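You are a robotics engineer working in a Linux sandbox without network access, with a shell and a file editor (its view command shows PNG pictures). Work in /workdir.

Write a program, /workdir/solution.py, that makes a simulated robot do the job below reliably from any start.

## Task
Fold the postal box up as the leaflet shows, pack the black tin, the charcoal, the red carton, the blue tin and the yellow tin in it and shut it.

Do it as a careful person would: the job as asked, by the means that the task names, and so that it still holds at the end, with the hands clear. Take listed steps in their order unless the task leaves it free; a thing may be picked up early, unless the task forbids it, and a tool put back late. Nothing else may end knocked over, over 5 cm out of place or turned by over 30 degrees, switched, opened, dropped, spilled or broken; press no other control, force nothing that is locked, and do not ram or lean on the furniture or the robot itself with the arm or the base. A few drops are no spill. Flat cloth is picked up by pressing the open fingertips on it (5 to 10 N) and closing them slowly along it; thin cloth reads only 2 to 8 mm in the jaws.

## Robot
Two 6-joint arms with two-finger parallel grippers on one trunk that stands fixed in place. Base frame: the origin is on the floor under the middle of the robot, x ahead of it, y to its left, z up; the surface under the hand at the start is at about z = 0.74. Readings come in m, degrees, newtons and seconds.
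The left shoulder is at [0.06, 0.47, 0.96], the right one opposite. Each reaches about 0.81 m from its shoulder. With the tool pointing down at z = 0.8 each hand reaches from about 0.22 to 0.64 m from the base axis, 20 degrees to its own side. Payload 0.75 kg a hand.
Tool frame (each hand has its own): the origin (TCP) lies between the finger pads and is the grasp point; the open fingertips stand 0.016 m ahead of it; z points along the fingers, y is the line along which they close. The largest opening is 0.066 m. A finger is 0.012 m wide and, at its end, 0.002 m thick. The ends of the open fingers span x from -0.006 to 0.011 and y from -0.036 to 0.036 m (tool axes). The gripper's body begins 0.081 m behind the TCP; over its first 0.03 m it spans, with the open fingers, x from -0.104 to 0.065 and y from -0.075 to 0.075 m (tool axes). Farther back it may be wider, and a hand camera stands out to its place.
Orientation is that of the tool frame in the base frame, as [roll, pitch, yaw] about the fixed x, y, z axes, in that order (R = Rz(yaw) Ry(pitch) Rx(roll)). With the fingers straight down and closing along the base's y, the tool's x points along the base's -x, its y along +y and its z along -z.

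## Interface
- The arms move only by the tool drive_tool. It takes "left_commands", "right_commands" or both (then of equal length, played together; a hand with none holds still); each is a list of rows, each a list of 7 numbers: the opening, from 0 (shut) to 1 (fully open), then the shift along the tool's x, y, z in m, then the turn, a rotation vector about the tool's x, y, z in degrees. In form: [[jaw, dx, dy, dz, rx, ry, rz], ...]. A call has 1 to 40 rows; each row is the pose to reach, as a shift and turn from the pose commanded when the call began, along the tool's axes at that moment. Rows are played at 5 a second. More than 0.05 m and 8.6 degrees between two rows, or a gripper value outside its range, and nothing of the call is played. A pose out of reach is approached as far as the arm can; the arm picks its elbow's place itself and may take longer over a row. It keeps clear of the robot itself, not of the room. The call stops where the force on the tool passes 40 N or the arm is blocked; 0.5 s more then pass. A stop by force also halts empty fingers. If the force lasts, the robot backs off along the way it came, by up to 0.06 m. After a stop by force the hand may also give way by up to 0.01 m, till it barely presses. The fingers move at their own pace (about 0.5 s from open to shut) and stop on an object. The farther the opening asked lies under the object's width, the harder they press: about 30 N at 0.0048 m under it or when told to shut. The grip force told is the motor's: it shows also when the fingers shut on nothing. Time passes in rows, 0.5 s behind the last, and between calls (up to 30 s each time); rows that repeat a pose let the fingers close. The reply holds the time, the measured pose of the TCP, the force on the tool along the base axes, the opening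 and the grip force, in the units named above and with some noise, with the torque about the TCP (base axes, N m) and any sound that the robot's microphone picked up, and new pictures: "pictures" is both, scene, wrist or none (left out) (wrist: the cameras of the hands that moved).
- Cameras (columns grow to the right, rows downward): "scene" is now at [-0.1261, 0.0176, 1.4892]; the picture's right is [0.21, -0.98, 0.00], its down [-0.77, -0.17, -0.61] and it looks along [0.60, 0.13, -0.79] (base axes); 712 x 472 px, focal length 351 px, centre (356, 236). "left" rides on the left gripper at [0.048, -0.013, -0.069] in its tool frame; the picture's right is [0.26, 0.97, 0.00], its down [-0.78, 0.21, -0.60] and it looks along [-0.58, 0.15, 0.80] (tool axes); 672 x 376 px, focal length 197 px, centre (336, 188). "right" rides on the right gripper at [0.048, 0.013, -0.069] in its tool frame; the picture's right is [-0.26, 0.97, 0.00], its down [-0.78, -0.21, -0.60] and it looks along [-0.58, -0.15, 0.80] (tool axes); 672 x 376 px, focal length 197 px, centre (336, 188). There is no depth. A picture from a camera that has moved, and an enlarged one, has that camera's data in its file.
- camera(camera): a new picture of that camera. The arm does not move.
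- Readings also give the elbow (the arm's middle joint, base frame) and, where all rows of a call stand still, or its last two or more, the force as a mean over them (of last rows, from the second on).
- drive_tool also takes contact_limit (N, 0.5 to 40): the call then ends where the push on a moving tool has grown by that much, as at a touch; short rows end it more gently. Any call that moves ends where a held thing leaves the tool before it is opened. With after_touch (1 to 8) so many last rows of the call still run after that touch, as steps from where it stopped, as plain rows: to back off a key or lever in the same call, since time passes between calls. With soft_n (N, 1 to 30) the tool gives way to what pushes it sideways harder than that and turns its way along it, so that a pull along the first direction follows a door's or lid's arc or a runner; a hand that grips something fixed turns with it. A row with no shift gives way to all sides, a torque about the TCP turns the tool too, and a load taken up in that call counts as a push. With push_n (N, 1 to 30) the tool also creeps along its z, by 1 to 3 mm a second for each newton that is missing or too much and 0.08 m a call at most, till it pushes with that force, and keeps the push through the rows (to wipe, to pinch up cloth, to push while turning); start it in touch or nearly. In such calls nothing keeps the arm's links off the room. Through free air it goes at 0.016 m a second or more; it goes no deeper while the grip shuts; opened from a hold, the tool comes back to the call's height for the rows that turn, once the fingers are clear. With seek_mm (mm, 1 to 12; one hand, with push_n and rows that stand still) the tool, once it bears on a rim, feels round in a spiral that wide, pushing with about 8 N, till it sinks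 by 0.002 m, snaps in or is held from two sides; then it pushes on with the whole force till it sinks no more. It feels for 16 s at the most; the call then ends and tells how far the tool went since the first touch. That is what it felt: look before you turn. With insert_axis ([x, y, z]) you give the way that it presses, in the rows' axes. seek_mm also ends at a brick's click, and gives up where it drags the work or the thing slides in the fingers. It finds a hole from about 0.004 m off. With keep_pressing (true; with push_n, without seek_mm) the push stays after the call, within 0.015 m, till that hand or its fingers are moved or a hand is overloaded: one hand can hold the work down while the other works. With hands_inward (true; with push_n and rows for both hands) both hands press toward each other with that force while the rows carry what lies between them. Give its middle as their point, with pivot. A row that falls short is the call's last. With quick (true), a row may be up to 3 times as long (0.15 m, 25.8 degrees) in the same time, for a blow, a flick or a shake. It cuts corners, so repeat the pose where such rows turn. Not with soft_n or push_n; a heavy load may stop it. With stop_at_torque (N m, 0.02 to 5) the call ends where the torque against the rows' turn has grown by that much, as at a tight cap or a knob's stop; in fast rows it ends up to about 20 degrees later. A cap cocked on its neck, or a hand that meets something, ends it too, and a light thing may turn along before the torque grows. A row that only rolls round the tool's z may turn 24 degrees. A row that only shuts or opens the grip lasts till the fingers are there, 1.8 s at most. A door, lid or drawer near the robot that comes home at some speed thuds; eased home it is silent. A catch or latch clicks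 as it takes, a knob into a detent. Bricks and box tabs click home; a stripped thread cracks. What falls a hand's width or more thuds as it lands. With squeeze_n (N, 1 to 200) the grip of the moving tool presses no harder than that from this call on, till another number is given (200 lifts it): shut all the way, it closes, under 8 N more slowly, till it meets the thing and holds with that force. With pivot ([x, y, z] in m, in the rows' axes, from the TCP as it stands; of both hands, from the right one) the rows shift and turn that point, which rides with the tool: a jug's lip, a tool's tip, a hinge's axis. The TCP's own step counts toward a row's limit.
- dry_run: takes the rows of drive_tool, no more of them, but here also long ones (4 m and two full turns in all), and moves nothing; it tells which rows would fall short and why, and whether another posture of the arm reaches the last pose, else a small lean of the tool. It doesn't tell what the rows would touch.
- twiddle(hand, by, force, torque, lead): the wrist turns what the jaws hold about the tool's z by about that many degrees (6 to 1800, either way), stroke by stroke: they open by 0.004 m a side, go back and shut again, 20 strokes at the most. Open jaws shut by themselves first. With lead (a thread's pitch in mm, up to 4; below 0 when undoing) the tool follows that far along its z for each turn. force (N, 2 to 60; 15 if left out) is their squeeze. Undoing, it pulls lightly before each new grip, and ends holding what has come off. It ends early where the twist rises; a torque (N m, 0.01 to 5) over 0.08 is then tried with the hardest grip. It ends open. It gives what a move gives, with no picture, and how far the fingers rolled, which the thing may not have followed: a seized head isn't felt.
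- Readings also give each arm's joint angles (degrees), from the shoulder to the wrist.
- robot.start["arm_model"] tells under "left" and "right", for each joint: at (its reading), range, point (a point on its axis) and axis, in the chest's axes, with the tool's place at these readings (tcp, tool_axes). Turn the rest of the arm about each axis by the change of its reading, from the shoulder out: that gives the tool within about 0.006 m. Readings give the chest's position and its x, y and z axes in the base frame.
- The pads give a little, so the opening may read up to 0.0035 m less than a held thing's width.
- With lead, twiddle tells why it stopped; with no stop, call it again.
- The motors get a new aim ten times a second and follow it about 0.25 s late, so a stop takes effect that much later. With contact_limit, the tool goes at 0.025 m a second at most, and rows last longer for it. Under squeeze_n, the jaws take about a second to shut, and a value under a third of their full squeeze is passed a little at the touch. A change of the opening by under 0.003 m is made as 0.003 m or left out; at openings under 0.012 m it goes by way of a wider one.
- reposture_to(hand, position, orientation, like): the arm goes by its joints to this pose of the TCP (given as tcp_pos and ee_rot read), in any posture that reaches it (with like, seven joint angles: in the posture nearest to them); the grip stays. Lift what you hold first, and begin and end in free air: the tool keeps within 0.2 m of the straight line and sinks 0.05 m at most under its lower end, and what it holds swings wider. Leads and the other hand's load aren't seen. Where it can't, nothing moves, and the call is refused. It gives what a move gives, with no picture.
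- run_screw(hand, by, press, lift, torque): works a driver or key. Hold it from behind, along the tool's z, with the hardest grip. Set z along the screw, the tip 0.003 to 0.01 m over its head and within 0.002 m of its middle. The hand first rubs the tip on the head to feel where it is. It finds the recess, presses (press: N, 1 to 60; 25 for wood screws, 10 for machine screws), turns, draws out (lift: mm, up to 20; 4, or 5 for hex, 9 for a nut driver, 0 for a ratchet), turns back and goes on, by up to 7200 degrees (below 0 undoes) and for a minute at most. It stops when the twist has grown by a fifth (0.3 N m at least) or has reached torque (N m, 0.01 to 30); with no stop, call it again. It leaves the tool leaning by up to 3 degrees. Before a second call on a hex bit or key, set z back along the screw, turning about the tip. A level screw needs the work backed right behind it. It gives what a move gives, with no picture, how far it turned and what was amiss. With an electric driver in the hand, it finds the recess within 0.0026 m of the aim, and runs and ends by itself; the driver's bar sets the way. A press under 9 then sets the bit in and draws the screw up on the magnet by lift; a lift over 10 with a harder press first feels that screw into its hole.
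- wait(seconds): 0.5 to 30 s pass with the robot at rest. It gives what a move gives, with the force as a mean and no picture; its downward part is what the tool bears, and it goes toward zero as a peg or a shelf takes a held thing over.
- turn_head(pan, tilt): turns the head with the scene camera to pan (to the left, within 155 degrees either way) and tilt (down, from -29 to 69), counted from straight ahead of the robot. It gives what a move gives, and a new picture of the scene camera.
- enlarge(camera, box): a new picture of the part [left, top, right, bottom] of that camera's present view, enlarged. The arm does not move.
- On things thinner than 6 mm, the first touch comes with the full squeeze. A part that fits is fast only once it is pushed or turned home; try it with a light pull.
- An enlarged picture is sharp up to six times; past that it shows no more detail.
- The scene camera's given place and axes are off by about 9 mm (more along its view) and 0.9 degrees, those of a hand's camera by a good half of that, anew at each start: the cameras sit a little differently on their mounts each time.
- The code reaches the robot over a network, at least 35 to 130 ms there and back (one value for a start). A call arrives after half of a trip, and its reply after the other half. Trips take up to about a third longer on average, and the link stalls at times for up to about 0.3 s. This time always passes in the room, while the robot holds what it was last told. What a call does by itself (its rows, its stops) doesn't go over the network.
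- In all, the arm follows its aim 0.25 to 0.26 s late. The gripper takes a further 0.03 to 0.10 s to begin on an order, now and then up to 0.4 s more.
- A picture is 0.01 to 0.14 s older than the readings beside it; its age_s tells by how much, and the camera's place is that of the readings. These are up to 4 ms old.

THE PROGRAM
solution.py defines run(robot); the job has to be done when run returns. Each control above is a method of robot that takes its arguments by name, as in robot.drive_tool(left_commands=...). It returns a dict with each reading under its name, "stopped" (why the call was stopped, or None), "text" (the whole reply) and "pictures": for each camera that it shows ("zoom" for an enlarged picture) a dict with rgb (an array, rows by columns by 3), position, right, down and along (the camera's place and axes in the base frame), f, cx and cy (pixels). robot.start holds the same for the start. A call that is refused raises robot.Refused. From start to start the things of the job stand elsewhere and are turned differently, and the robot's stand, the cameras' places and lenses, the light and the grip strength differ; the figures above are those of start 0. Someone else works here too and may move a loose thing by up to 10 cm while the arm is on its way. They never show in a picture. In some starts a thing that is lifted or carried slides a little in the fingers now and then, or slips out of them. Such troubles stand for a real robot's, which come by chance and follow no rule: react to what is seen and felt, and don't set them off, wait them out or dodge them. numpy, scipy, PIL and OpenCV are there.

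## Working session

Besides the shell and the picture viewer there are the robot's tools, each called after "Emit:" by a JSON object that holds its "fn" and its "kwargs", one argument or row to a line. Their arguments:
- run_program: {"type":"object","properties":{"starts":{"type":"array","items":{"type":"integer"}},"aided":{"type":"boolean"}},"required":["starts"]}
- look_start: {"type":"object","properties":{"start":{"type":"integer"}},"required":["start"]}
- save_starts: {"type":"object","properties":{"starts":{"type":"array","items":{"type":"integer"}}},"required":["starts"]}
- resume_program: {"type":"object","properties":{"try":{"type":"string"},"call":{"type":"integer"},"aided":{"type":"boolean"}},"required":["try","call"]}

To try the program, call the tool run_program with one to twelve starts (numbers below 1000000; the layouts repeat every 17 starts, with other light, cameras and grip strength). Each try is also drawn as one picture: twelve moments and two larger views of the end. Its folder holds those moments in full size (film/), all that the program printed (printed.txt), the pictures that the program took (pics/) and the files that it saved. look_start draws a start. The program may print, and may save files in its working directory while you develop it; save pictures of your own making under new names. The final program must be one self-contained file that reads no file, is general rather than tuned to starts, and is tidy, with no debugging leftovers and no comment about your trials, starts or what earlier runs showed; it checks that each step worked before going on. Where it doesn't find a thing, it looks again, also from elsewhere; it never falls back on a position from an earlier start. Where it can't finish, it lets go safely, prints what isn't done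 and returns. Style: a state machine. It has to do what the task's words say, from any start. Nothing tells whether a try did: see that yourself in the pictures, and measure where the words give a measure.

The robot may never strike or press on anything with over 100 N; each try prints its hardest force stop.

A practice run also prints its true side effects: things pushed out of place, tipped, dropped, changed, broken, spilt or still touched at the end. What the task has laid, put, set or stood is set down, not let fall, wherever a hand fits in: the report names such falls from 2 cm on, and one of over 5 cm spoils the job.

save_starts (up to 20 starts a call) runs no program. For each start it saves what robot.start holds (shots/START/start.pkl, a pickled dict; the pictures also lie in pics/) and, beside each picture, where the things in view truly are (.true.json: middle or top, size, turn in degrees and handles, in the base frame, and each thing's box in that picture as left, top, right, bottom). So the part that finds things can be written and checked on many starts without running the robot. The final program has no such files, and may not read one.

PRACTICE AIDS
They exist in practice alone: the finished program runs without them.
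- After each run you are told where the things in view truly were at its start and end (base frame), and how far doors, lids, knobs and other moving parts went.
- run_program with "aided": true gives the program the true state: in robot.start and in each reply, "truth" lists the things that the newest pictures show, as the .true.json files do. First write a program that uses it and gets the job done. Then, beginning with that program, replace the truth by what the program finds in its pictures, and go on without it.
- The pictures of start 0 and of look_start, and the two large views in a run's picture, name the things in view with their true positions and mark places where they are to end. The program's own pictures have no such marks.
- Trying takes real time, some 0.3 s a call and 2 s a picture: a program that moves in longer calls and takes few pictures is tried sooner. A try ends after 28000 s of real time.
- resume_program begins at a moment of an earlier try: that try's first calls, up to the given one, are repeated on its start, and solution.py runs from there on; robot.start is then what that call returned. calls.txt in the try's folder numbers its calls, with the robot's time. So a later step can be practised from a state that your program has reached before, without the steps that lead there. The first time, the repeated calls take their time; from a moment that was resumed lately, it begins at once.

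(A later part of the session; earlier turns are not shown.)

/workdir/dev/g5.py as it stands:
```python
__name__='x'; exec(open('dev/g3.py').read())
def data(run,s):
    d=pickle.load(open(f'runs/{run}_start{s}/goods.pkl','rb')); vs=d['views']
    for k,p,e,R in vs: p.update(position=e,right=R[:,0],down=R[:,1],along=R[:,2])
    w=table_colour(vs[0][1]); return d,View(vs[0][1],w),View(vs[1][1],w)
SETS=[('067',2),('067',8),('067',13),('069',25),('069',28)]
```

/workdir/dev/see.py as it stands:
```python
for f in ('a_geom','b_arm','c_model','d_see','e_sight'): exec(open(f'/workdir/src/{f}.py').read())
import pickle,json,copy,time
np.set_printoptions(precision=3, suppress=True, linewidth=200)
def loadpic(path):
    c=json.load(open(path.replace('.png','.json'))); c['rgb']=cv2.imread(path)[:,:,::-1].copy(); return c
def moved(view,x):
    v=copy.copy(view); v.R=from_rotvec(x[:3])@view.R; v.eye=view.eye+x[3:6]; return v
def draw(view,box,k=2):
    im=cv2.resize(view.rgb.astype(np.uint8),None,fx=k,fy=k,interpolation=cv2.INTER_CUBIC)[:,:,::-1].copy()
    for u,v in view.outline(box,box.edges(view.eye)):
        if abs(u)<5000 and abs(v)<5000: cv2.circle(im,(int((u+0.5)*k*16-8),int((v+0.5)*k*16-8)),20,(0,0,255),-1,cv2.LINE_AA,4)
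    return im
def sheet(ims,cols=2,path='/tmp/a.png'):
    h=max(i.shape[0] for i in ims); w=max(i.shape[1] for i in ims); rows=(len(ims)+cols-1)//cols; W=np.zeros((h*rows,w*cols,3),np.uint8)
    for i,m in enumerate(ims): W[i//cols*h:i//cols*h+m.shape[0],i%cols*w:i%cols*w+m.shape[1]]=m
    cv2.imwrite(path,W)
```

```bash
cd /workdir && cat src/h_*.py src/i_*.py src/j_*.py
```

```text
# ----------------------------------------------------------- the front wall
# The right hand lifts the box by a side so that a finger of the left hand gets under the front strip and sweeps it
# up and over. Then the left hand pushes the strip down inside the box, straddles the wall and squeezes the tabs home.

# The angles of the strip's three creases, and the force that it takes to hold them.
SWEEP = [(16, 3, 3, 2), (35, 6, 5, 3), (50, 8, 6, 4), (65, 10, 7, 5), (80, 11, 8, 6), (90, 15, 9, 8), (90, 30, 10, 8),
         (90, 48, 11, 9), (90, 66, 12, 10), (90, 84, 13, 11)]
SPRING_BACK = [(88, 72, 10, 8), (78, 64, 6, 5), (66, 56, 3, 2), (52, 48, 0, 0), (40, 40, 0, 0)]
TUCK = [(66, 56, 3, 2), (78, 66, 6, 5), (88, 80, 10, 8), (90, 90, 13, 11), (90, 92, 24, 12), (90, 90, 38, 9),
        (90, 86, 54, 6), (90, 80, 70, 4), (90, 74, 88, 2), (90, 70, 104, 0)]
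DOUBLE_WALL = 0.0096
HOLDS = [(NEAR, 0.025, 20), (NEAR, 0.025, 30), (NEAR, 0.035, 20), (NEAR, 0.015, 38)]


def on_strip(box, x, along, front, top, inner, force):
    """A spot on the outside of the inner wall, and the push there."""
    strip = box.but({'front': front, 'top': top, 'inner': inner})
    return strip.on('inner', x, INNER_Y - along, -CARD / 2), force * strip.frame('inner')[0][:, 2]


def keep_off_plate(*boxes):
    """The robot's plate overhangs the table; card that is raised under it gets caught."""
    for box in boxes:
        x, _, z = np.vstack(box.pieces()).T
        if ((x < PLATE_EDGE - 0.004) & (z > TABLE + 0.05)).any():
            raise Setback('the card is too near the robot')


def hoisted(box, share=1.0):
    return box.but({'z': TABLE + 0.06 * share, 'roll': -6.5 * share})


def sweep_ways(box, x, heading):
    """The lower fingertip goes in under the strip, along SWEEP, and back out."""
    R, ways = tool_axes(turn(Z, heading) @ box.y, 47), []
    for stage in SWEEP + SPRING_BACK:
        spot, push = on_strip(box, x, 0.025, *stage)
        ways.append(tip_way(spot, R, OPEN, -1, push))
    first = ways[0]._replace(wrench=NO_WRENCH)
    return [shifted(first, -0.065 * box.y + 0.04 * Z), shifted(first, -0.045 * box.y + 0.004 * Z), first, *ways,
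            shifted(ways[-1], 0.05 * Z - 0.03 * box.y)]


def tuck_ways(box, x, pitch, lean):
    """The front fingertip pushes the strip over and down; the other finger closes in on the wall from outside."""
    start, _ = on_strip(box, x, 0.033, box['front'], box['top'], box['inner'], 0)
    R = tool_axes(box.y, lean + 8, pitch)
    ways = [tip_way(start - 0.022 * box.y + h * Z, R, OPEN, 1) for h in (0.05, 0)]
    for stage in TUCK:
        spot, push = on_strip(box, x, 0.033, *stage)
        tilt = lean + np.interp(stage[2], (38, 88), (8, 0))
        gap = (spot - box(0, -HALF_Y - CARD / 2)) @ box.y / cos(tilt)
        opening = min(OPEN, gap + np.interp(stage[2], (10, 13, 24, 38), (0.03, 0.02, 0.006, 0)))
        pinching = np.interp(stage[2], (22, 60), (0, 1))
        ways.append(tip_way(spot, tool_axes(box.y, tilt, pitch), opening, 1, push - pinching * (push @ box.y) * box.y,
                            opening - 0.003 * pinching))
    return ways + [shifted(ways[-1], 0.08 * Z)]


def plan_pair(rig, box, ways_for, options, places):
    """The left hand's waypoints and flip, and how the right one holds the box at each of these places meanwhile."""
    left, right = rig.left, rig.right

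    def holding(hold):
        return [hold_way(box, *hold, force=12), hold_way(box, *hold, rise=0.065), *[hold_way(b, *hold) for b in places]]

    holds = [hold for hold in HOLDS if right.can(holding(hold), NOBODY)]
    for option in options if holds else ():
        ways = ways_for(box, *option)
        for flip in FLIPS:
            if left.strain(ways[::2], flip, NOBODY) <= 0:
                beside = left.body_along(ways[::2], flip)
                for hold in holds:
                    if right.can(holding(hold), beside):
                        return ways, flip, hold, beside
    raise Setback('the front wall is out of reach')


def plan_sweep(rig, box):
    keep_off_plate(hoisted(box))
    return plan_pair(rig, box, sweep_ways, itertools.product((0.065, 0.045), (22, 10, 34)), [hoisted(box)])


def plan_tuck(rig, box):
    return plan_pair(rig, box, tuck_ways, [(x, pitch, lean) for lean in (2, 6) for x in (0.015, 0.05)
                                           for pitch in (10, 20, 30)], [])


def sweep_front(rig, ways, flip, hold, beside):
    left, right, box = rig.left, rig.right, rig.box
    entry, sweep, back = ways[:3], ways[3:3 + len(SWEEP)], ways[3 + len(SWEEP):]
    left.jump(entry[0], flip=flip)
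    take_side(right, box, *hold, beside=beside)
    right.move(*[hold_way(hoisted(box, k), *hold) for k in steps(0, 1, 0.2)])
    left.move(*entry, entry[-1], step=0.015)
    show(left, 'under')
    right.move(*[hold_way(hoisted(box, k), *hold, force=12 * (1 - k)) for k in steps(1, 0, 0.125)])
    left.move(*sweep, step=0.006)
    rig.call('wait', seconds=5)
    show(left, 'over')
    left.move(*back, step=0.012)
    show(left, 'back')
    leave_side(right)


def squeeze_wall(arm):
    """Close on the double wall. Letting go in between lets the tabs ride up over the floor."""
    for _ in range(10):
        arm.grip(0, 16)
        show(arm, 'squeezed')
        if arm.opening < DOUBLE_WALL + 0.0006:
            break
        arm.grip(arm.opening + 0.007)
    if not DOUBLE_WALL - 0.002 < arm.opening < DOUBLE_WALL + 0.003:
        raise Setback('the inner wall did not come down')
    spot, R = arm.tip(), arm.here.R
    arm.move(*[tip_way(spot, R, 0, force=-f * Z) for f in (8, 16, *[26] * 8)], squeeze_n=13)
    arm.move(*[tip_way(spot, R, 0, force=-f * Z) for f in (*[18] * 6, 8, 0)], squeeze_n=9)
    show(arm, 'in')


def tuck_front(rig, ways, flip, hold, beside):
    left, right, box = rig.left, rig.right, rig.box
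    take_side(right, box, *hold, beside=beside)
    right.move(hold_way(box, *hold, force=6), hold_way(box, *hold, force=12))
    left.jump(ways[0], flip=flip)
    left.move(*ways[:2], step=0.015)
    left.move(*ways[2:6], step=0.005)
    show(left, 'over')
    left.move(*ways[6:9], step=0.003)
    show(left, 'half')
    left.move(*ways[9:-1], step=0.003)
    show(left, 'down')
    squeeze_wall(left)
    left.grip(0.022, squeeze_n=200)
    left.shift(0.08 * Z)
    leave_side(right)


def seat_ways(box, heading):
    """The flat back of the lower finger on top of the wall."""
    R = tool_axes(turn(Z, heading) @ box.y, 52)
    return [tip_way(box(0.015, -0.062, 0.0504 + rise), R, OPEN, -1, force * unit(0.25 * box.y - Z))
            for rise, force in ((0.04, 0), (0.004, 0), (0, 8), (0, 16), (0, 22))]


def plan_seat(rig, box):
    return seat_ways(box, rig.left.first_that_fits(lambda a: seat_ways(box, a), (10, 20, 0))),


def seat_front(rig, ways):
    arm = rig.left
    arm.jump(ways[0], ways)
    arm.move(*ways, *ways[-1:] * 12, step=0.015)
    show(arm, 'seated')
    arm.move(*ways[::-1], step=0.015)


# ------------------------------------------------------------------ the lid
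# The left hand holds the tray by its front wall while the right one raises the lid and twists its wings and flap in.

GRASPS = [(x, pitch, lean) for lean in (0, 5) for x in (0.0, 0.04) for pitch in (10, 20, 30)]


def grasp_way(box, x, pitch, lean, opening=0.0, rise=0.0, force=0):
    """The double front wall between the fingers."""
    R = box.R @ tool_axes(Y, lean, pitch)
    return tip_way(box(x, -HALF_Y + 0.0033, 0.014 + rise), R, opening, force=-force * Z)


def grasp_ways(box, grasp):
    return [grasp_way(box, *grasp, 0.032, 0.06), grasp_way(box, *grasp, 0.032), grasp_way(box, *grasp, force=14)]


def take_front(arm, box, grasp, flip):
    top, low, down = grasp_ways(box, grasp)
    arm.jump(top, flip=flip)
    arm.move(top, low, low, low, step=0.02)
    arm.grip(0, 4)
    if not DOUBLE_WALL - 0.004 < arm.opening < DOUBLE_WALL + 0.004:
        raise Setback('the fingers missed the front wall')


def leave_front(arm):
    arm.move(arm.way._replace(wrench=NO_WRENCH))
    arm.grip(0.028)
    arm.shift(0.07 * Z)


def plan_lid(rig, box, ways_for, options, places=()):
    """The right hand's waypoints and flip, and the left hand's grasp and flip, also for these places of the box."""
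    left, right = rig.left, rig.right
    for grasp, left_flip in itertools.product(GRASPS, FLIPS):
        holding = grasp_ways(box, grasp) + [grasp_way(b, *grasp) for b in places]
        if left.strain(holding, left_flip, NOBODY) <= 0:
            beside = left.body_along(holding[2:], left_flip)
            for option in options:
                ways = ways_for(box, *option)
                for flip in FLIPS:
                    if right.strain([ways[0], *ways[1::2], ways[-1]], flip, beside) <= 0:
                        return ways, flip, grasp, left_flip
            break
    raise Setback('the lid is out of reach')


def tipped(box, angle):
    """The box tipped up on the lower edge of its front wall."""
    edge = HALF_Y + CARD / 2
    x, y, z = box(0, edge * (cos(angle) - 1), edge * sin(angle))
    return box.but({'x': x, 'y': y, 'z': z, 'roll': angle})


def raise_ways(box, x, heading):
    """The lower fingertip goes in under the flap, swings the back wall upright, and comes back out."""
    R, ways = tool_axes(turn(Z, heading) @ -box.y, 55), []
    for back, lid, force in RAISE:
        lifted = box.but({'back': back, 'lid': lid})
        ways.append(tip_way(lifted.on('flap', x, FLAP_Y + 0.01, -CARD / 2), R, OPEN, -1,
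                            force * lifted.frame('flap')[0][:, 2]))
    return [shifted(ways[0], 0.1 * box.y + 0.02 * Z), shifted(ways[0], 0.085 * box.y), *ways,
            shifted(ways[-1], 0.04 * box.y + 0.02 * Z)]


RAISE = [(11, 6, 0), (22, 8, 2), (34, 8, 2), (48, 8, 2), (62, 8, 2), (76, 8, 2), (90, 14, 2), (90, 32, 2),
         (78, 22, 1), (62, 15, 0), (42, 8, 0)]
TIPPING = 15


def plan_raise(rig, box):
    keep_off_plate(box.but({'back': 25, 'lid': 8}))
    return plan_lid(rig, box, raise_ways, list(itertools.product((-0.04, 0), (0, -20, 20, -40))), [tipped(box, TIPPING)])


def raise_lid(rig, ways, flip, grasp, left_flip):
    left, right, box = rig.left, rig.right, rig.box
    take_front(left, box, grasp, left_flip)
    right.jump(ways[0], flip=flip)
    left.move(*[grasp_way(tipped(box, a), *grasp) for a in steps(0, TIPPING, 3)])
    right.move(*ways[:3], ways[2], step=0.015)
    show(right, 'under')
    left.move(*[grasp_way(tipped(box, a), *grasp, force=14 * (1 - a / TIPPING)) for a in steps(TIPPING, 0, 2)])
    show(left, 'lowered')
    right.move(*ways[3:10], step=0.015)
    rig.call('wait', seconds=5)
    show(right, 'up')
    right.move(*ways[10:], step=0.02)
    leave_front(left)


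def twist_way(box, name, spot, inward, angle, opening=0.0, rise=0.0):
    """A wing or the flap between the fingers. On the flat blank, their tips are at the spot and they point inward."""
    R, p = box.but({name: angle}).frame(name)
    return tip_way(p + R @ (spot - rise * inward), R @ np.column_stack([np.cross(Z, inward), Z, inward]), opening)


def twist_ways(box, name, spot, inward, far, back):
    """Take hold, lean the lid to this angle of the back wall, fold far, let it spring back, and let go."""
    start, rest, leaning = box[name], 0.62 * far, box.but({'back': back})

    def way(box, angle, *more):
        return twist_way(box, name, spot, inward, angle, *more)

    there = [way(box.but({'back': a}), start) for a in np.linspace(box['back'], back, 4)[1:]]
    home = [way(box.but({'back': a}), rest) for a in np.linspace(back, box['back'], 4)[1:]]
    return [way(box, start, 0.034, 0.055), way(box, start, 0.034), *there,
            *[way(leaning, a) for a in np.linspace(start, far, 13)[1:]],
            *[way(leaning, a) for a in np.linspace(far, rest, 5)[1:]], *home, way(box, rest, 0.024, 0.05)]


def wing_ways(box, s, pitch, back):
    return twist_ways(box, ('wing', s), np.array([s * (LID_X + 0.026), 0.249, 0]),
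                      np.array([-s * sin(pitch), -cos(pitch), 0]), 158, back)


def flap_ways(box, x, pitch, back):
    return twist_ways(box, 'flap', np.array([x, FLAP_Y + 0.013, 0]), np.array([-sin(pitch), -cos(pitch), 0]), 118, back)


def plan_wing(s, rig, box):
    return plan_lid(rig, box, wing_ways, [(s, pitch, back) for pitch in (30, 22, 15) for back in (box['back'], 66)])


def plan_flap(rig, box):
    return plan_lid(rig, box, flap_ways, [(0.04, pitch, box['back'] - less) for less in (0, 12) for pitch in (35, 50, 62)])


def twist(rig, ways, flip, grasp, left_flip):
    left, right = rig.left, rig.right
    take_front(left, rig.box, grasp, left_flip)
    left.move(grasp_way(rig.box, *grasp, force=7), grasp_way(rig.box, *grasp, force=14))
    right.jump(ways[0], flip=flip)
    right.move(ways[0], *ways[1:2] * 3, step=0.02)
    right.grip(0, 4)
    show(right, 'pinched')
    if right.opening < 0.0008:
        raise Setback('the fingers missed the lid')
    right.move(*ways[2:11], step=0.015)
    show(right, 'half')
    right.move(*ways[11:17], step=0.015)
    rig.call('wait', seconds=7)
    show(right, 'twisted')
    right.move(*ways[17:-1], step=0.015)
    right.grip(0.024)
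    right.move(ways[-1])
    leave_front(left)


# ------------------------------------------------------------------- packing
# The left hand grips each good across its width and sets it down in its place, where the wings and the flap pass it.

CARRY_LEVEL = TABLE + 0.057
RELEASE = 0.006
WALLS = [name for name in PANELS if name != 'floor']
SLOT_SHIFTS = [(0, 0), (-0.004, 0), (0.004, 0), (0, -0.004), (-0.008, 0), (0.008, 0)]


def hand_wires(opening):
    """Points close together on the edges of the fingers and of the hand, in the tool's frame."""
    h = np.arange(0, 0.09, 0.003)
    fingers = [TIP + np.column_stack([a * (0.006 + 0.3 * h), b * (opening / 2 + thick), -h])
               for a in (-1, 1) for b in (-1, 1) for thick in (0.09 * h, np.minimum(0.002 + 0.47 * h, 0.037))]
    return np.vstack(fingers + [np.linspace(p, (0, 0, -0.085), 24) for p in HAND_POINTS[:len(HAND_CORNERS) + 2]])


def good_way(good, pitch, offset, lean, gap=0.0, rise=0.0):
    """A good between the fingers, which are open by `gap` more than its width, or shut."""
    opening = min(OPEN, good.width + gap)
    height = 0.003 + 0.006 * sin(pitch) + 0.4 * opening * abs(sin(lean)) + rise
    way = tip_way(good(0, -offset, height), tool_axes(good.x, lean, pitch), opening, ask=opening if gap else 0)
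    return way._replace(picking=True)


def good_ways(good, pitch, offset, lean, gap):
    return [good_way(good, pitch, offset, lean, gap, rise) for rise in (max(0.02, CARRY_LEVEL - good['z']), 0)]


def hand_fits(rig, box, goods, ways):
    """Whether the hand, with its camera toward the robot's left, gets to the waypoints without touching anything."""
    points = ways[-1].p + hand_wires(ways[-1].opening) @ (ways[-1].R @ PACKING_FLIP).T
    return (min([box.distance(points, WALLS).min()] + [good.distance(points).min() for good in goods]) > 0.0015
            and rig.left.strain(ways, PACKING_FLIP) <= 0)


PACKING_FLIP = FLIPS[0]


def slot_of(box, name, shift=(0, 0), heading=0):
    x, y, z = box(*np.add(GOODS[name].slot, shift), CARD)
    return Good({'name': name, 'x': x, 'y': y, 'z': z, 'yaw': box['yaw'] + heading})


def in_place(box, good):
    """Whether a good lies on the floor, near its place and clear of the walls."""
    x, y, _ = box.local(good.pieces()[0]).T
    return (np.linalg.norm(good.centre - slot_of(box, good.name).centre) < 0.014
            and np.abs(x).max() < 0.084 and -0.066 < y.min() and y.max() < 0.078)


def plan_good(name, rig, box):
    """How to take a good and how to set it down: each as the good there, pitch, offset, lean and gap."""
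    def carried(good):
        """The good where it will be once the box, and what is in it, stands at the planned place."""
        if not rig.box.holds(good):
            return good
        x, y, z = box(*rig.box.local(good.centre))
        return good.but({'x': x, 'y': y, 'z': z, 'yaw': good['yaw'] + box['yaw'] - rig.box['yaw']})

    def first(places, others, *grasp):
        return next(((place, *grasp, lean, gap) for lean, gap, place in places
                     if hand_fits(rig, box, others, good_ways(place, *grasp, lean, gap))), None)

    good = carried(rig.goods[name])
    others = [carried(other) for other in rig.goods.values() if other.name != name]
    yaws = (180, 200, 160, 220, 135, 250, 110) if good.round else (180 + wrap(good['yaw']) % 180 - turn_ for turn_ in (0, 180))
    takes = list(itertools.product((0, -4, -8), (0.02, 0.012, 0.006), [good.but({'yaw': yaw}) for yaw in yaws]))
    puts = [(lean, RELEASE, slot_of(box, name, shift, heading)) for shift in SLOT_SHIFTS for lean in (0, -5)
            for heading in ((0, 15, -15) if good.round else (0,))]
    grasps = ([(pitch, 0) for pitch in (0, 8, 14, 19)] if good.round else
              [(0, 0), (10, 0), (20, 0), (26, 0.006), (30, 0.01), (30, 0.018), (35, 0.01), (25, 0.024), (35, 0.02)])
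    for grasp in grasps:
        put = first(puts, others, *grasp)
        take = put and first(takes, others, *grasp)
        if take:
            return take, put
    raise Setback(f'the {name} or its place is out of reach')


def hover_over(rig, take, put):
    """Bring the hand near a good, but not between it and the head's camera."""
    ways = good_ways(*take) + good_ways(*put)
    for shift in (0.045 * Z + 0.04 * Y, 0.02 * Z, 0 * Z):
        if rig.left.strain([shifted(ways[0], shift)], PACKING_FLIP) <= 0:
            return rig.left.jump(shifted(ways[0], shift), ways, flip=PACKING_FLIP)


def pack_good(rig, take, put):
    arm, good = rig.left, take[0]
    above, low = good_ways(*take)
    arm.move(arm.way._replace(opening=low.opening), above, above, shifted(low, 0.012 * Z), step=0.02)
    arm.move(low, low, step=0.005)
    show(arm, 'down')
    if arm.here.p[2] - low.p[2] > 0.006:
        raise Setback(f'a finger came down on the {good.name}')
    arm.grip(0, 5)
    show(arm, 'gripped')
    if not 0.014 < arm.opening < good.width + 0.008:
        raise Setback(f'the fingers missed the {good.name}')
    held = arm.opening
    over, down = (way._replace(opening=0) for way in good_ways(*put))
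    try:
        arm.move(above._replace(opening=0), over, over, step=0.02, carrying=True)
        show(arm, 'over')
        if arm.opening < held - 0.004:
            raise Setback(f'the {good.name} slipped from the fingers')
        arm.move(shifted(down, 0.012 * Z), step=0.012, carrying=True)
        arm.move(shifted(down, -0.002 * Z), shifted(down, -0.002 * Z), step=0.004, carrying=True)
        show(arm, 'set')
    except Setback:
        if arm.opening < held - 0.004:
            rig.trail = [{arm: [shifted(arm.here, (CARRY_LEVEL + 0.03 - arm.tip()[2]) * Z), arm.here]}]
        raise
    arm.move(down._replace(opening=0))
    arm.grip(held + RELEASE + 0.002)
    arm.shift(0.02 * Z, step=0.007)
    arm.move(over._replace(opening=arm.way.opening))
```

```bash
cd /workdir && cat src/k_*.py src/l_*.py src/z_*.py; cat dev/fake.py
```

```text
# ------------------------------------------------------------------ shutting
# The right hand pushes the lid over, then bears on it with one finger and backs the box with the other,
# while a finger of the left hand pushes the flap in behind the front wall.

def on_lid(box, x, along, lid, back=90):
    """A spot on the outside of the lid, and the lid's inward normal."""
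    lidded = box.but({'back': back, 'lid': lid})
    return lidded.on('lid', x, LID_Y + along, -CARD / 2), lidded.frame('lid')[0][:, 2]


def swing_ways(box, x, pitch):
    """The shut fingers swing the lid up and forward, and open."""
    ways = []
    for back, lid, along, lean, opening, force in (
            (box['back'] - 14, box['lid'], 0.07, 62, 0, 0), (box['back'], box['lid'], 0.07, 62, 0, 0),
            (62, 15, 0.07, 60, 0, 1.5), (78, 19, 0.068, 57, 0, 2.5), (90, 25, 0.065, 52, 0, 4),
            (90, 38, 0.061, 44, 0, 5), (90, 43, 0.059, 38, OPEN, 5)):
        spot, normal = on_lid(box, x, along, lid, back)
        ways.append(tip_way(spot, tool_axes(-box.y, lean, pitch), opening, 1, force * normal))
    return [shifted(ways[0], 0.05 * box.y), *ways]


def clamp_way(box, x, pitch, lid, force=5, backing=0):
    """The front finger on the lid and the other one behind the back wall."""
    spot, normal = on_lid(box, x, 0.058, lid)
    lean = math.degrees(math.acos((box(0, HALF_Y + 0.0025) - spot) @ box.y / OPEN))
    return tip_way(spot, tool_axes(-box.y, lean, pitch), OPEN, 1, force * normal - backing * box.y)


def flap_way(box, heading, lid, flap, force=0):
    tucked = box.but({'back': 90, 'lid': lid, 'flap': flap})
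    return tip_way(tucked.on('flap', 0, FLAP_Y + 0.027, -CARD / 2), tool_axes(turn(Z, heading) @ box.y, 50), 0, 0,
                   force * tucked.frame('flap')[0][:, 2])


def stop_ways(box, heading):
    """The shut fingers in front of the front wall, to keep the box from sliding."""
    low = tip_way(box(0, -HALF_Y - 0.003, 0.028), tool_axes(turn(Z, heading) @ box.y, 50), 0)
    return [shifted(low, -0.04 * box.y + 0.04 * Z), shifted(low, -0.03 * box.y), low]


def plan_shut(rig, box):
    left, right = rig.left, rig.right
    for heading, left_flip in itertools.product((0, 12, 24), FLIPS):
        pushing = stop_ways(box, heading) + [flap_way(box, heading, 70, a, 7) for a in (30, 106)]
        if left.strain(pushing, left_flip, NOBODY) <= 0:
            beside = left.body_along(pushing[-1:], left_flip)
            for x, pitch, flip in itertools.product((0, -0.04), (0, 10, -10), FLIPS):
                ways = swing_ways(box, x, pitch) + [clamp_way(box, x, pitch, a, 12) for a in (52, 70, 90)]
                if right.strain(ways, flip, beside) <= 0:
                    return heading, left_flip, x, pitch, flip
    raise Setback('the lid is out of reach')


def shut_lid(rig, heading, left_flip, x, pitch, flip):
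    left, right, box = rig.left, rig.right, rig.box
    stop, swing = stop_ways(box, heading), swing_ways(box, x, pitch)

    def clamp(*a):
        return clamp_way(box, x, pitch, *a)

    def push(*a):
        return flap_way(box, heading, *a)

    left.jump(stop[0], flip=left_flip)
    left.move(stop[0], *stop, step=0.015)
    right.jump(swing[0], flip=flip)
    right.move(swing[0], swing[0], *swing[:-1], step=0.012)
    show(right, 'swung')
    right.move(swing[-1], swing[-1], twist=0.7)
    show(right, 'opened')
    right.move(*[clamp(a) for a in steps(48, 70, 2)], clamp(70))
    show(right, 'clamped')
    left.move(stop[1], shifted(push(70, 30), -0.03 * box.y - 0.02 * Z), shifted(push(70, 30), -0.01 * box.y), push(70, 30), step=0.015)
    show(left, 'before')
    shares = np.linspace(0, 1, 8)
    rig.follow({left: [push(70, a) for a in (40, 50, 58)] + [push(70, 62 + 44 * k, 7 * k) for k in (*shares, 1, 1)],
                right: [clamp(70)] * 3 + [clamp(70, 5 + 2 * k, 5 * k) for k in shares]})
    show(left, 'pushed'); show(right, 'pushed', False)
    rig.follow({left: [push(min(a, 77), 106 - 0.6 * (a - 70), 7) for a in steps(70, 81, 1)],
                right: [clamp(a, 7 + 0.4 * (a - 70), 5) for a in (*steps(70, 81, 1), 81, 81)]})
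    show(left, 'in'); show(right, 'in', False)
    rig.follow({left: [shifted(left.way._replace(wrench=NO_WRENCH), k * (0.4 * Z - box.y)) for k in (0.003, 0.012, 0.03, 0.05)],
                right: [clamp(81, 11, b) for b in (2, 0)]})
    show(right, 'left gone')
    right.move(*[clamp(a, 12) for a in steps(81, 88, 1.5)])
    rig.call('wait', seconds=7)
    show(right, 'down')
    right.move(clamp(90, 0), shifted(clamp(90, 0), 0.006 * Z + 0.006 * box.y), shifted(clamp(90, 0), 0.07 * Z + 0.04 * box.y), step=0.015)


# ------------------------------------------------------------ moving the box
# Each fold is within the arms' reach only at some places, so the right hand slides the box there first.

PLACES = np.array(list(itertools.product(np.arange(0.33, 0.5, 0.0125), np.arange(-0.3, 0.0, 0.0125), range(150, 211, 6))))


def slide(box, goal):
    """The box at small steps on its way to another place."""
    change = {'x': goal['x'] - box['x'], 'y': goal['y'] - box['y'], 'yaw': wrap(goal['yaw'] - box['yaw'])}
    size = max(math.hypot(change['x'], change['y']) / 0.01, abs(change['yaw']) / 3, 1)
    return [box.but({name: box[name] + t * d for name, d in change.items()}) for t in steps(0, 1, 1 / size)]


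def drag_way(box, y, force=0):
    return tip_way(box(0, y, CARD), tool_axes(box.y), 0, force=-force * Z)


def carry_by_side(rig, goal, *grasp):
    arm, box = rig.right, rig.box
    take_side(arm, box, *grasp, [hold_way(goal, *grasp)])
    arm.move(*[hold_way(b, *grasp) for b in slide(box, goal)])
    leave_side(arm)


def carry_by_ear(rig, goal, s, pitch):
    arm, box = rig.right, rig.box
    ways = [wrench_way(b, s, pitch, box['side', s]) for b in slide(box, goal)]
    take_ear(arm, box, s, pitch, ways[-1:])
    arm.move(*ways)
    leave_ear(arm)


def drag(rig, goal, y):
    """Slide the blank, without turning it, under the tips of the shut fingers."""
    arm, box = rig.right, rig.box
    anchor(arm, [shifted(drag_way(box, y), h * Z) for h in (0.07, 0.009)] + [drag_way(box, y, 9)], None)
    arm.move(*[shifted(arm.way, b.centre - box.centre) for b in slide(box, goal)])
    lift_anchor(arm)


def plan_move(rig, box, goal):
    """The way to move the box, and its arguments: by a standing side, by a raised ear, or by the floor."""
    ends = box, goal
    for s, y, pitch in itertools.product((NEAR, FAR), (0.03, -0.03), (0, 15, 30)):
        if box['side', s] > 70 and rig.right.can([hold_way(b, s, y, pitch, rise=h) for b in ends for h in (0, 0.065)]):
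            return carry_by_side, s, y, pitch
    for s, pitch in itertools.product((NEAR, FAR), WRENCH_PITCHES):
        if (box['side', s] < 42 and box['ear', s, BACK] > 15
                and rig.right.can([way for b in ends for way in wrench_ways(b, s, pitch)[:2]])):
            return carry_by_ear, s, pitch
    for y in (0.04, 0.0) if abs(wrap(goal['yaw'] - box['yaw'])) < 0.1 and box['front'] < 30 else ():
        if rig.right.can([shifted(drag_way(b, y, 9), h * Z) for b in ends for h in (0, 0.07)]):
            return drag, y
    raise Setback('the box offers no hold')


def choose_place(rig, liked, plan):
    """The free place nearest to the liked one at which a plan can be made, and how to get the box there."""
    box, table = rig.box, rig.table
    outline = box.local(np.vstack([box.place(name, rim[0][::2]) for name, rim in RIMS.items()]))
    loose = [good for good in rig.goods.values() if not box.holds(good)]

    def room(b):
        points = b.place('floor', outline)
        corners = b.place('floor', PANELS['floor'].outline)
        return min(table.gap(points).min(), corners[:, 0].min() - table.edge + 0.012,
                   *(good.distance(points).min() for good in loose))

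    def works(b):
        with suppress(Setback):
            return plan(rig, b)

    turnable = any(box['side', s] > 70 or box['side', s] < 42 and box['ear', s, BACK] > 15 for s in (NEAR, FAR))
    places = PLACES if turnable else np.unique(PLACES * (1, 1, 0) + (0, 0, box['yaw'] % 360), axis=0)
    places = places[np.argsort(np.linalg.norm((places - liked) / (0.01, 0.015, 4), axis=1))]
    least, fallback, tried = min(0.004, room(box) - 0.002), None, 0
    for goal in (box.but(dict(zip(('x', 'y', 'yaw'), place))) for place in places):
        if room(goal) < 0.008:
            continue
        tried += 1
        if tried > (60 if fallback else 900):
            break
        if works(goal) and min(map(room, slide(box, goal))) >= least:
            with suppress(Setback):
                move = goal, *plan_move(rig, box, goal)
                fallback = fallback or move
                if all(works(goal.but({'x': goal['x'] + dx, 'y': goal['y'] + dy}))
                       for dx, dy in ((0.005, -0.004), (-0.005, 0.004), (0.004, 0.005), (-0.004, -0.005))):
                    return move
    if fallback is None:
        raise Setback('there is no room for the next fold')
    return fallback


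# ------------------------------------------------------------------- the job

# A step of the leaflet: `plan` fits it to a place of the box, or fails; `act` carries the plan out. `place` is where
# it is best done, `outcomes` what it may leave behind, and `loose` the creases to be measured after it.
Step = namedtuple('Step', 'name plan act place outcomes loose')
SWEPT = {'front': 51, 'top': 51, 'inner': 7}
TUCKED = {'front': 90, 'top': 90, 'inner': 90}
TRIES = 5


def side_step(box, s):
    """Each of a side's steps wants a place that will do for the ones after it, while there is a hold to move it by."""
    side, ear, name = ('side', s), ('ear', s, BACK), 'near side' if s == NEAR else 'far side'
    place = (0.445, -0.175, 184) if s == NEAR else (0.375, -0.185, 165)

    def wrench(rig, box):
        plan_side(s, rig, box.but({side: 28}))
        plan_side(s, rig, box.but({side: 55}))
        return plan_wrench(s, rig, box)

    def lift(rig, box):
        if box['side', -s] > 70:
            wrench(rig, box.but({ear: 28}))
        return plan_lift(s, rig, box)

    if box[side] > 42:
        return Step(f'fold the {name} up', partial(plan_side, s), fold_side, place, [{side: 84, ear: 2}],
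                    {side: (30, 110), ear: (-5, 60)})
    if box[side] > 18:
        return Step(f'raise the {name}', partial(plan_side, s), fold_side, place, [{side: 55}],
                    {side: (18, 80), ear: (-5, 60)})
    if box[ear] > 15:
        return Step(f'bend the {name}', wrench, wrench_side, place, [{side: 29}], {side: (0, 40), ear: (0, 60)})
    return Step(f'lift the back ear of the {name}', lift, lift_ear, place, [{ear: 28}], {ear: (0, 60)})


def ear_step(s, t):
    name = f'fold in the {"near" if s == NEAR else "far"} {"back" if t == BACK else "front"} ear'
    return Step(name, partial(plan_ear, s, t), fold_ear, (0.372, -0.195, 180), [{('ear', s, t): 84}],
                {('ear', s, t): (-5, 110)})


def wing_step(s):
    return Step(f'fold in the {"near" if s == NEAR else "far"} wing', partial(plan_wing, s), twist,
                (0.395, -0.125, 180) if s == NEAR else (0.38, -0.12, 162), [{('wing', s): 91}],
                {'back': (20, 90), ('wing', s): (0, 110)})


SWEEP_STEP = Step('fold the front wall up', plan_sweep, sweep_front, (0.39, -0.16, 180), [SWEPT],
                  {'front': (0, 75), 'top': (0, 75)})
TUCK_STEP = Step('fold the inner wall down', plan_tuck, tuck_front, (0.4, -0.125, 180),
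                 [TUCKED, {'front': 55, 'top': 55, 'inner': 55}], {})
SEAT_STEP = Step('press the tabs home', plan_seat, seat_front, (0.39, -0.12, 180), [{}], {})
RAISE_STEP = Step('fold the back wall up', plan_raise, raise_lid, (0.395, -0.125, 180), [{'back': 44, 'lid': 10}],
                  {'back': (0, 90), 'lid': (0, 40)})
FLAP_STEP = Step('fold the flap in', plan_flap, twist, (0.39, -0.12, 172), [{'flap': 65}],
                 {'back': (20, 90), 'flap': (0, 110)})
SHUT_STEP = Step('shut the lid', plan_shut, shut_lid, (0.385, -0.1, 182), [{'back': 89, 'lid': 91, 'flap': 87}],
                 {'back': (35, 92), 'lid': (0, 96)})
PACKING_PLACE = 0.37, -0.04, 186


class Job:
    """The state machine. Each state is a method that returns the next one; a Setback leads to `recover`."""

    def __init__(self, robot):
        self.rig = Rig(robot)
        self.sight = Sight(self.rig)
        self.tries, self.seatings = Counter(), 0
        self.step, self.guesses, self.loose = None, [], {}
        self.fallback = 'find_box'

    def run(self):
        state = 'find_box'
        while state:
            try:
                state = getattr(self, state)()
            except Setback as setback:
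                print(f'setback: {setback}')
                self.tries['setbacks'] += 1
                state = 'give_up' if state == 'recover' and self.tries['setbacks'] > 40 else 'recover'

    def attempt(self, what, most=TRIES):
        """Count a try; false once there have been too many."""
        self.tries[what] += 1
        return self.tries[what] <= most

    def park(self):
        self.rig.right.park()
        self.rig.left.park()

    def next_fold(self):
        """The leaflet's first step that the box still lacks before it can be packed."""
        rig, box = self.rig, self.rig.box
        flat = [s for s in (NEAR, FAR) if box['side', s] < 70]
        if flat:
            begun = [s for s in flat if box['side', s] > 18 or box['ear', s, BACK] > 15]
            ready = [s for s in flat if self.plan_for(side_step(box, s))]
            return side_step(box, (begun or ready or flat)[0])
        if box['front'] < 30:
            for s, t in itertools.product((NEAR, FAR), (BACK, FRONT)):
                if box['ear', s, t] < 65:
                    return ear_step(s, t)
            return SWEEP_STEP
        if box['inner'] < 80:
            return TUCK_STEP
        if self.seatings == 0:
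            return SEAT_STEP
        if box['back'] < 28:
            return RAISE_STEP
        for s in (NEAR, FAR):
            if box['wing', s] < 75:
                return wing_step(s)
        if box['flap'] < 45:
            return FLAP_STEP
        return SEAT_STEP if self.seatings == 1 else None

    def plan_for(self, step):
        with suppress(Setback):
            return step.plan(self.rig, self.rig.box)

    def unpacked(self):
        return [name for name, good in self.rig.goods.items() if not in_place(self.rig.box, good)]

    def is_shut(self):
        return self.rig.box['back'] + self.rig.box['lid'] > 172

    # The states.

    def find_box(self):
        if not self.attempt('find the box'):
            return 'give_up'
        self.park()
        self.sight.find_blank()
        self.sight.map_table()
        return 'measure_arms'

    def measure_arms(self):
        self.sight.calibrate(self.rig.right, 14)
        self.sight.survey([self.rig.box], {})
        self.sight.calibrate(self.rig.left, 12)
        self.sight.survey([self.rig.box], {})
        self.sight.map_table()
        self.fallback, self.guesses = 'look', [self.rig.box]
        return 'decide'

    def look(self):
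        if not self.attempt(('look', self.step and self.step.name), 4 * TRIES):
            return 'give_up'
        self.park()
        self.guesses, self.loose = [self.sight.survey(self.guesses, self.loose)], {}
        return 'decide'

    def decide(self):
        if self.is_shut():
            return None
        self.step = self.next_fold()
        if self.step is None:
            return 'check_goods'
        return 'fold'

    def fold(self):
        step, box = self.step, self.rig.box
        plan = self.plan_for(step)
        if plan is None:
            return 'move_box'
        if not self.attempt(step.name):
            return 'give_up'
        self.guesses, self.loose = [*map(box.but, step.outcomes), box], step.loose
        step.act(self.rig, *plan)
        self.seatings += step is SEAT_STEP
        return 'look'

    def move_box(self):
        if not self.attempt(('move', self.step.name), 3):
            return 'give_up'
        goal, move, *how = choose_place(self.rig, self.step.place, self.step.plan)
        self.guesses = [goal, self.rig.box]
        move(self.rig, goal, *how)
        return 'look'

    def check_goods(self):
        """Find the goods afresh, and go on with the first that is not in its place."""
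        for good in list(self.rig.goods.values()):
            self.sight.find_good(good)
        names = self.unpacked()
        if not names:
            self.step = SHUT_STEP
            return 'fold'

        def plan(rig, box):
            return [plan_good(name, rig, box) for name in names][0]

        self.step = Step(f'pack the {names[0]}', plan, pack_good, PACKING_PLACE, [], {})
        return 'pack'

    def pack(self):
        plan = self.plan_for(self.step)
        if plan is None:
            return 'move_box'
        if not self.attempt(self.step.name, 2 * TRIES):
            return 'give_up'
        hover_over(self.rig, *plan)
        good = plan[0][0]
        seen = self.sight.read_good(self.sight.view_round(good.centre, 0.08), good, 0.1)
        if (seen is None or np.linalg.norm(seen.centre - good.centre) > 0.004) and self.attempt(('see', good.name), 1):
            raise Setback(f'the {good.name} is not where it was')
        pack_good(self.rig, *plan)
        self.rig.goods[good.name] = plan[1][0]
        return 'look'

    def recover(self):
        self.rig.back_out()
        return self.fallback

    def give_up(self):
        for arm in (self.rig.right, self.rig.left):
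            with suppress(Setback):
                arm.park()
        print(f'not done: could not {self.step.name if self.step else "find the box and measure the arms"}, '
              'nor do what comes after it')


def run(robot):
    Job(robot).run()
import glob,pickle,time
for f in sorted(glob.glob('/workdir/src/*.py')):
    if 'z_run' not in f: exec(open(f).read())
np.set_printoptions(precision=3, suppress=True, linewidth=200)
def load(run,tag,i=-1):
    d=pickle.load(open(sorted(glob.glob(f'/workdir/runs/{run}*/ck_*{tag}*.pkl'))[i],'rb'))
    class R0: start=d['readings']
    rig=Rig(R0()); rig.left.errors,rig.right.errors=d['left']['errors'],d['right']['errors']; rig.left.flip,rig.right.flip=d['left']['flip'],d['right']['flip']
    rig.box=Box(d['rig']['box'][1]); rig.far_limit=d['rig']['far_limit']; return rig,d
RIG,_=load('053','ear'); RIG.far_limit=0.62; RIGHT,LEFT=RIG.right,RIG.left
for a in (RIGHT,LEFT): a.errors=np.zeros(18); a.errors[11]=-0.011
UP={('side',1):84,('side',-1):84}; EARS={**UP,**{('ear',s,t):84 for s in (1,-1) for t in (1,-1)}}
def fmap(title,fn,vals={},yaws=(160,180,200),xs=np.arange(0.34,0.481,0.02),ys=(-0.06,-0.10,-0.14,-0.18,-0.22,-0.26,-0.30)):
    print(title,' x=',xs.round(2),yaws); t0=time.time()
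    for y in ys:
        row=[]
        for yaw in yaws:
            r=''
            for x in xs:
                try: k=fn(Box({'x':x,'y':y,'yaw':yaw,**vals})); r+=k if isinstance(k,str) else '#'
                except Setback as e: r+='.' if 'reach' in str(e) else '-'
            row.append(r)
        print('  y=%.2f'%y,'   '.join(row))
    print('  %.0f ms each'%((time.time()-t0)*1000/len(ys)/len(xs)/len(yaws)))
```

```bash
cd /workdir && cat dev/g7.py dev/g3.py | head -80; ls shots/0 shots/0/pics; ls runs | tail -5
```

```text
exec(open('dev/g5.py').read())
ims=[]
for run,s in SETS:
    d,w,z=data(run,s); box=Box(d['box']); goods=[Good({'name':n,'x':d['T'][n]['centre'][0],'y':d['T'][n]['centre'][1],'yaw':0}) for n in GOODS]
    t=Table(w,box,goods); print(s,t.edge)
    P=plan_of(w,w.smooth); P[t.apart==0]*=(1.5,.6,.6); P[int((t.edge-.1)/GRID)]=255; P[t.height>.06]*=(.4,1.5,1)
    ims.append(cv2.resize(P.clip(0,255).astype(np.uint8)[::-1,::-1,::-1].copy(),None,fx=1.5,fy=1.5))
for s in (22,32,9,5,21,27,16):
    p=loadpic(f'shots/{s}/pics/000_scene.png'); w=View(p,table_colour(p)); T=things(s); sc,box=find(w,Box({'x':.4,'y':-.15,'yaw':0}),range(0,360,4))
    box=fit_box([w],box,{'x':.02,'y':.02,'yaw':5},(6,4,3))[0]; w=fit_camera(w,tbox(s),(15,10,6,4,3,2))
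    t=Table(w,tbox(s),[Good({'name':n,'x':T[n]['centre'][0],'y':T[n]['centre'][1],'yaw':0}) for n in GOODS if n in T]); print(s,t.edge)
    P=plan_of(w,w.smooth); P[t.apart==0]*=(1.5,.6,.6); P[int((t.edge-.1)/GRID)]=255; P[t.height>.06]*=(.4,1.5,1)
    ims.append(cv2.resize(P.clip(0,255).astype(np.uint8)[::-1,::-1,::-1].copy(),None,fx=1.5,fy=1.5))
sheet(ims,3)
exec(open('dev/see.py').read())
def things(s,cam='scene'):
    T=json.load(open(f'shots/{s}/pics/000_{cam}.true.json')); T=T['things'] if isinstance(T,dict) else T
    return {t['name']:t for t in T}
def tbox(s):
    t=things(s)['postal box']; return Box({'x':t['centre'][0],'y':t['centre'][1],'yaw':t['yaw']})
if __name__=='__main__':
  for s in range(34):
    b=tbox(s); out=f'{s:2d}'
    for cam in ('scene','right','left'):
        v=View(loadpic(f'shots/{s}/pics/000_{cam}.png'))
        g=np.array([b(x,y,0.003) for x in np.linspace(-.07,.07,12) for y in np.linspace(-.14,.26,30)])
        ring=np.array([b(x,y,0) for x in (-.18,-.17,-.19) for y in np.linspace(-.16,.3,30)]+[b(x,y,0) for x in (-.14,-.12,.12,.14) for y in (.31,.33,.35)])
        def col(P):
            uv=v.project(P); c=v.sample(v.smooth,uv[None])[0]; c=c[c.max(axis=1)>60]
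            return np.median(c,axis=0) if len(c)>10 else np.full(3,np.nan)
        c,t=col(g),col(ring); q=np.log(c/t)
        out+=f' | {t.round(0)} {c.round(0)} rg {q[0]-q[1]:.2f} gb {q[1]-q[2]:.2f}'
    print(out.replace('. ',' ').replace('.]',']'))
shots/0:
pics
start.pkl

shots/0/pics:
000_left.json
000_left.png
000_left.true.json
000_right.json
000_right.png
000_right.true.json
000_scene.json
000_scene.png
000_scene.true.json
069_start22
069_start25
069_start28
069_start32
069_start9
```

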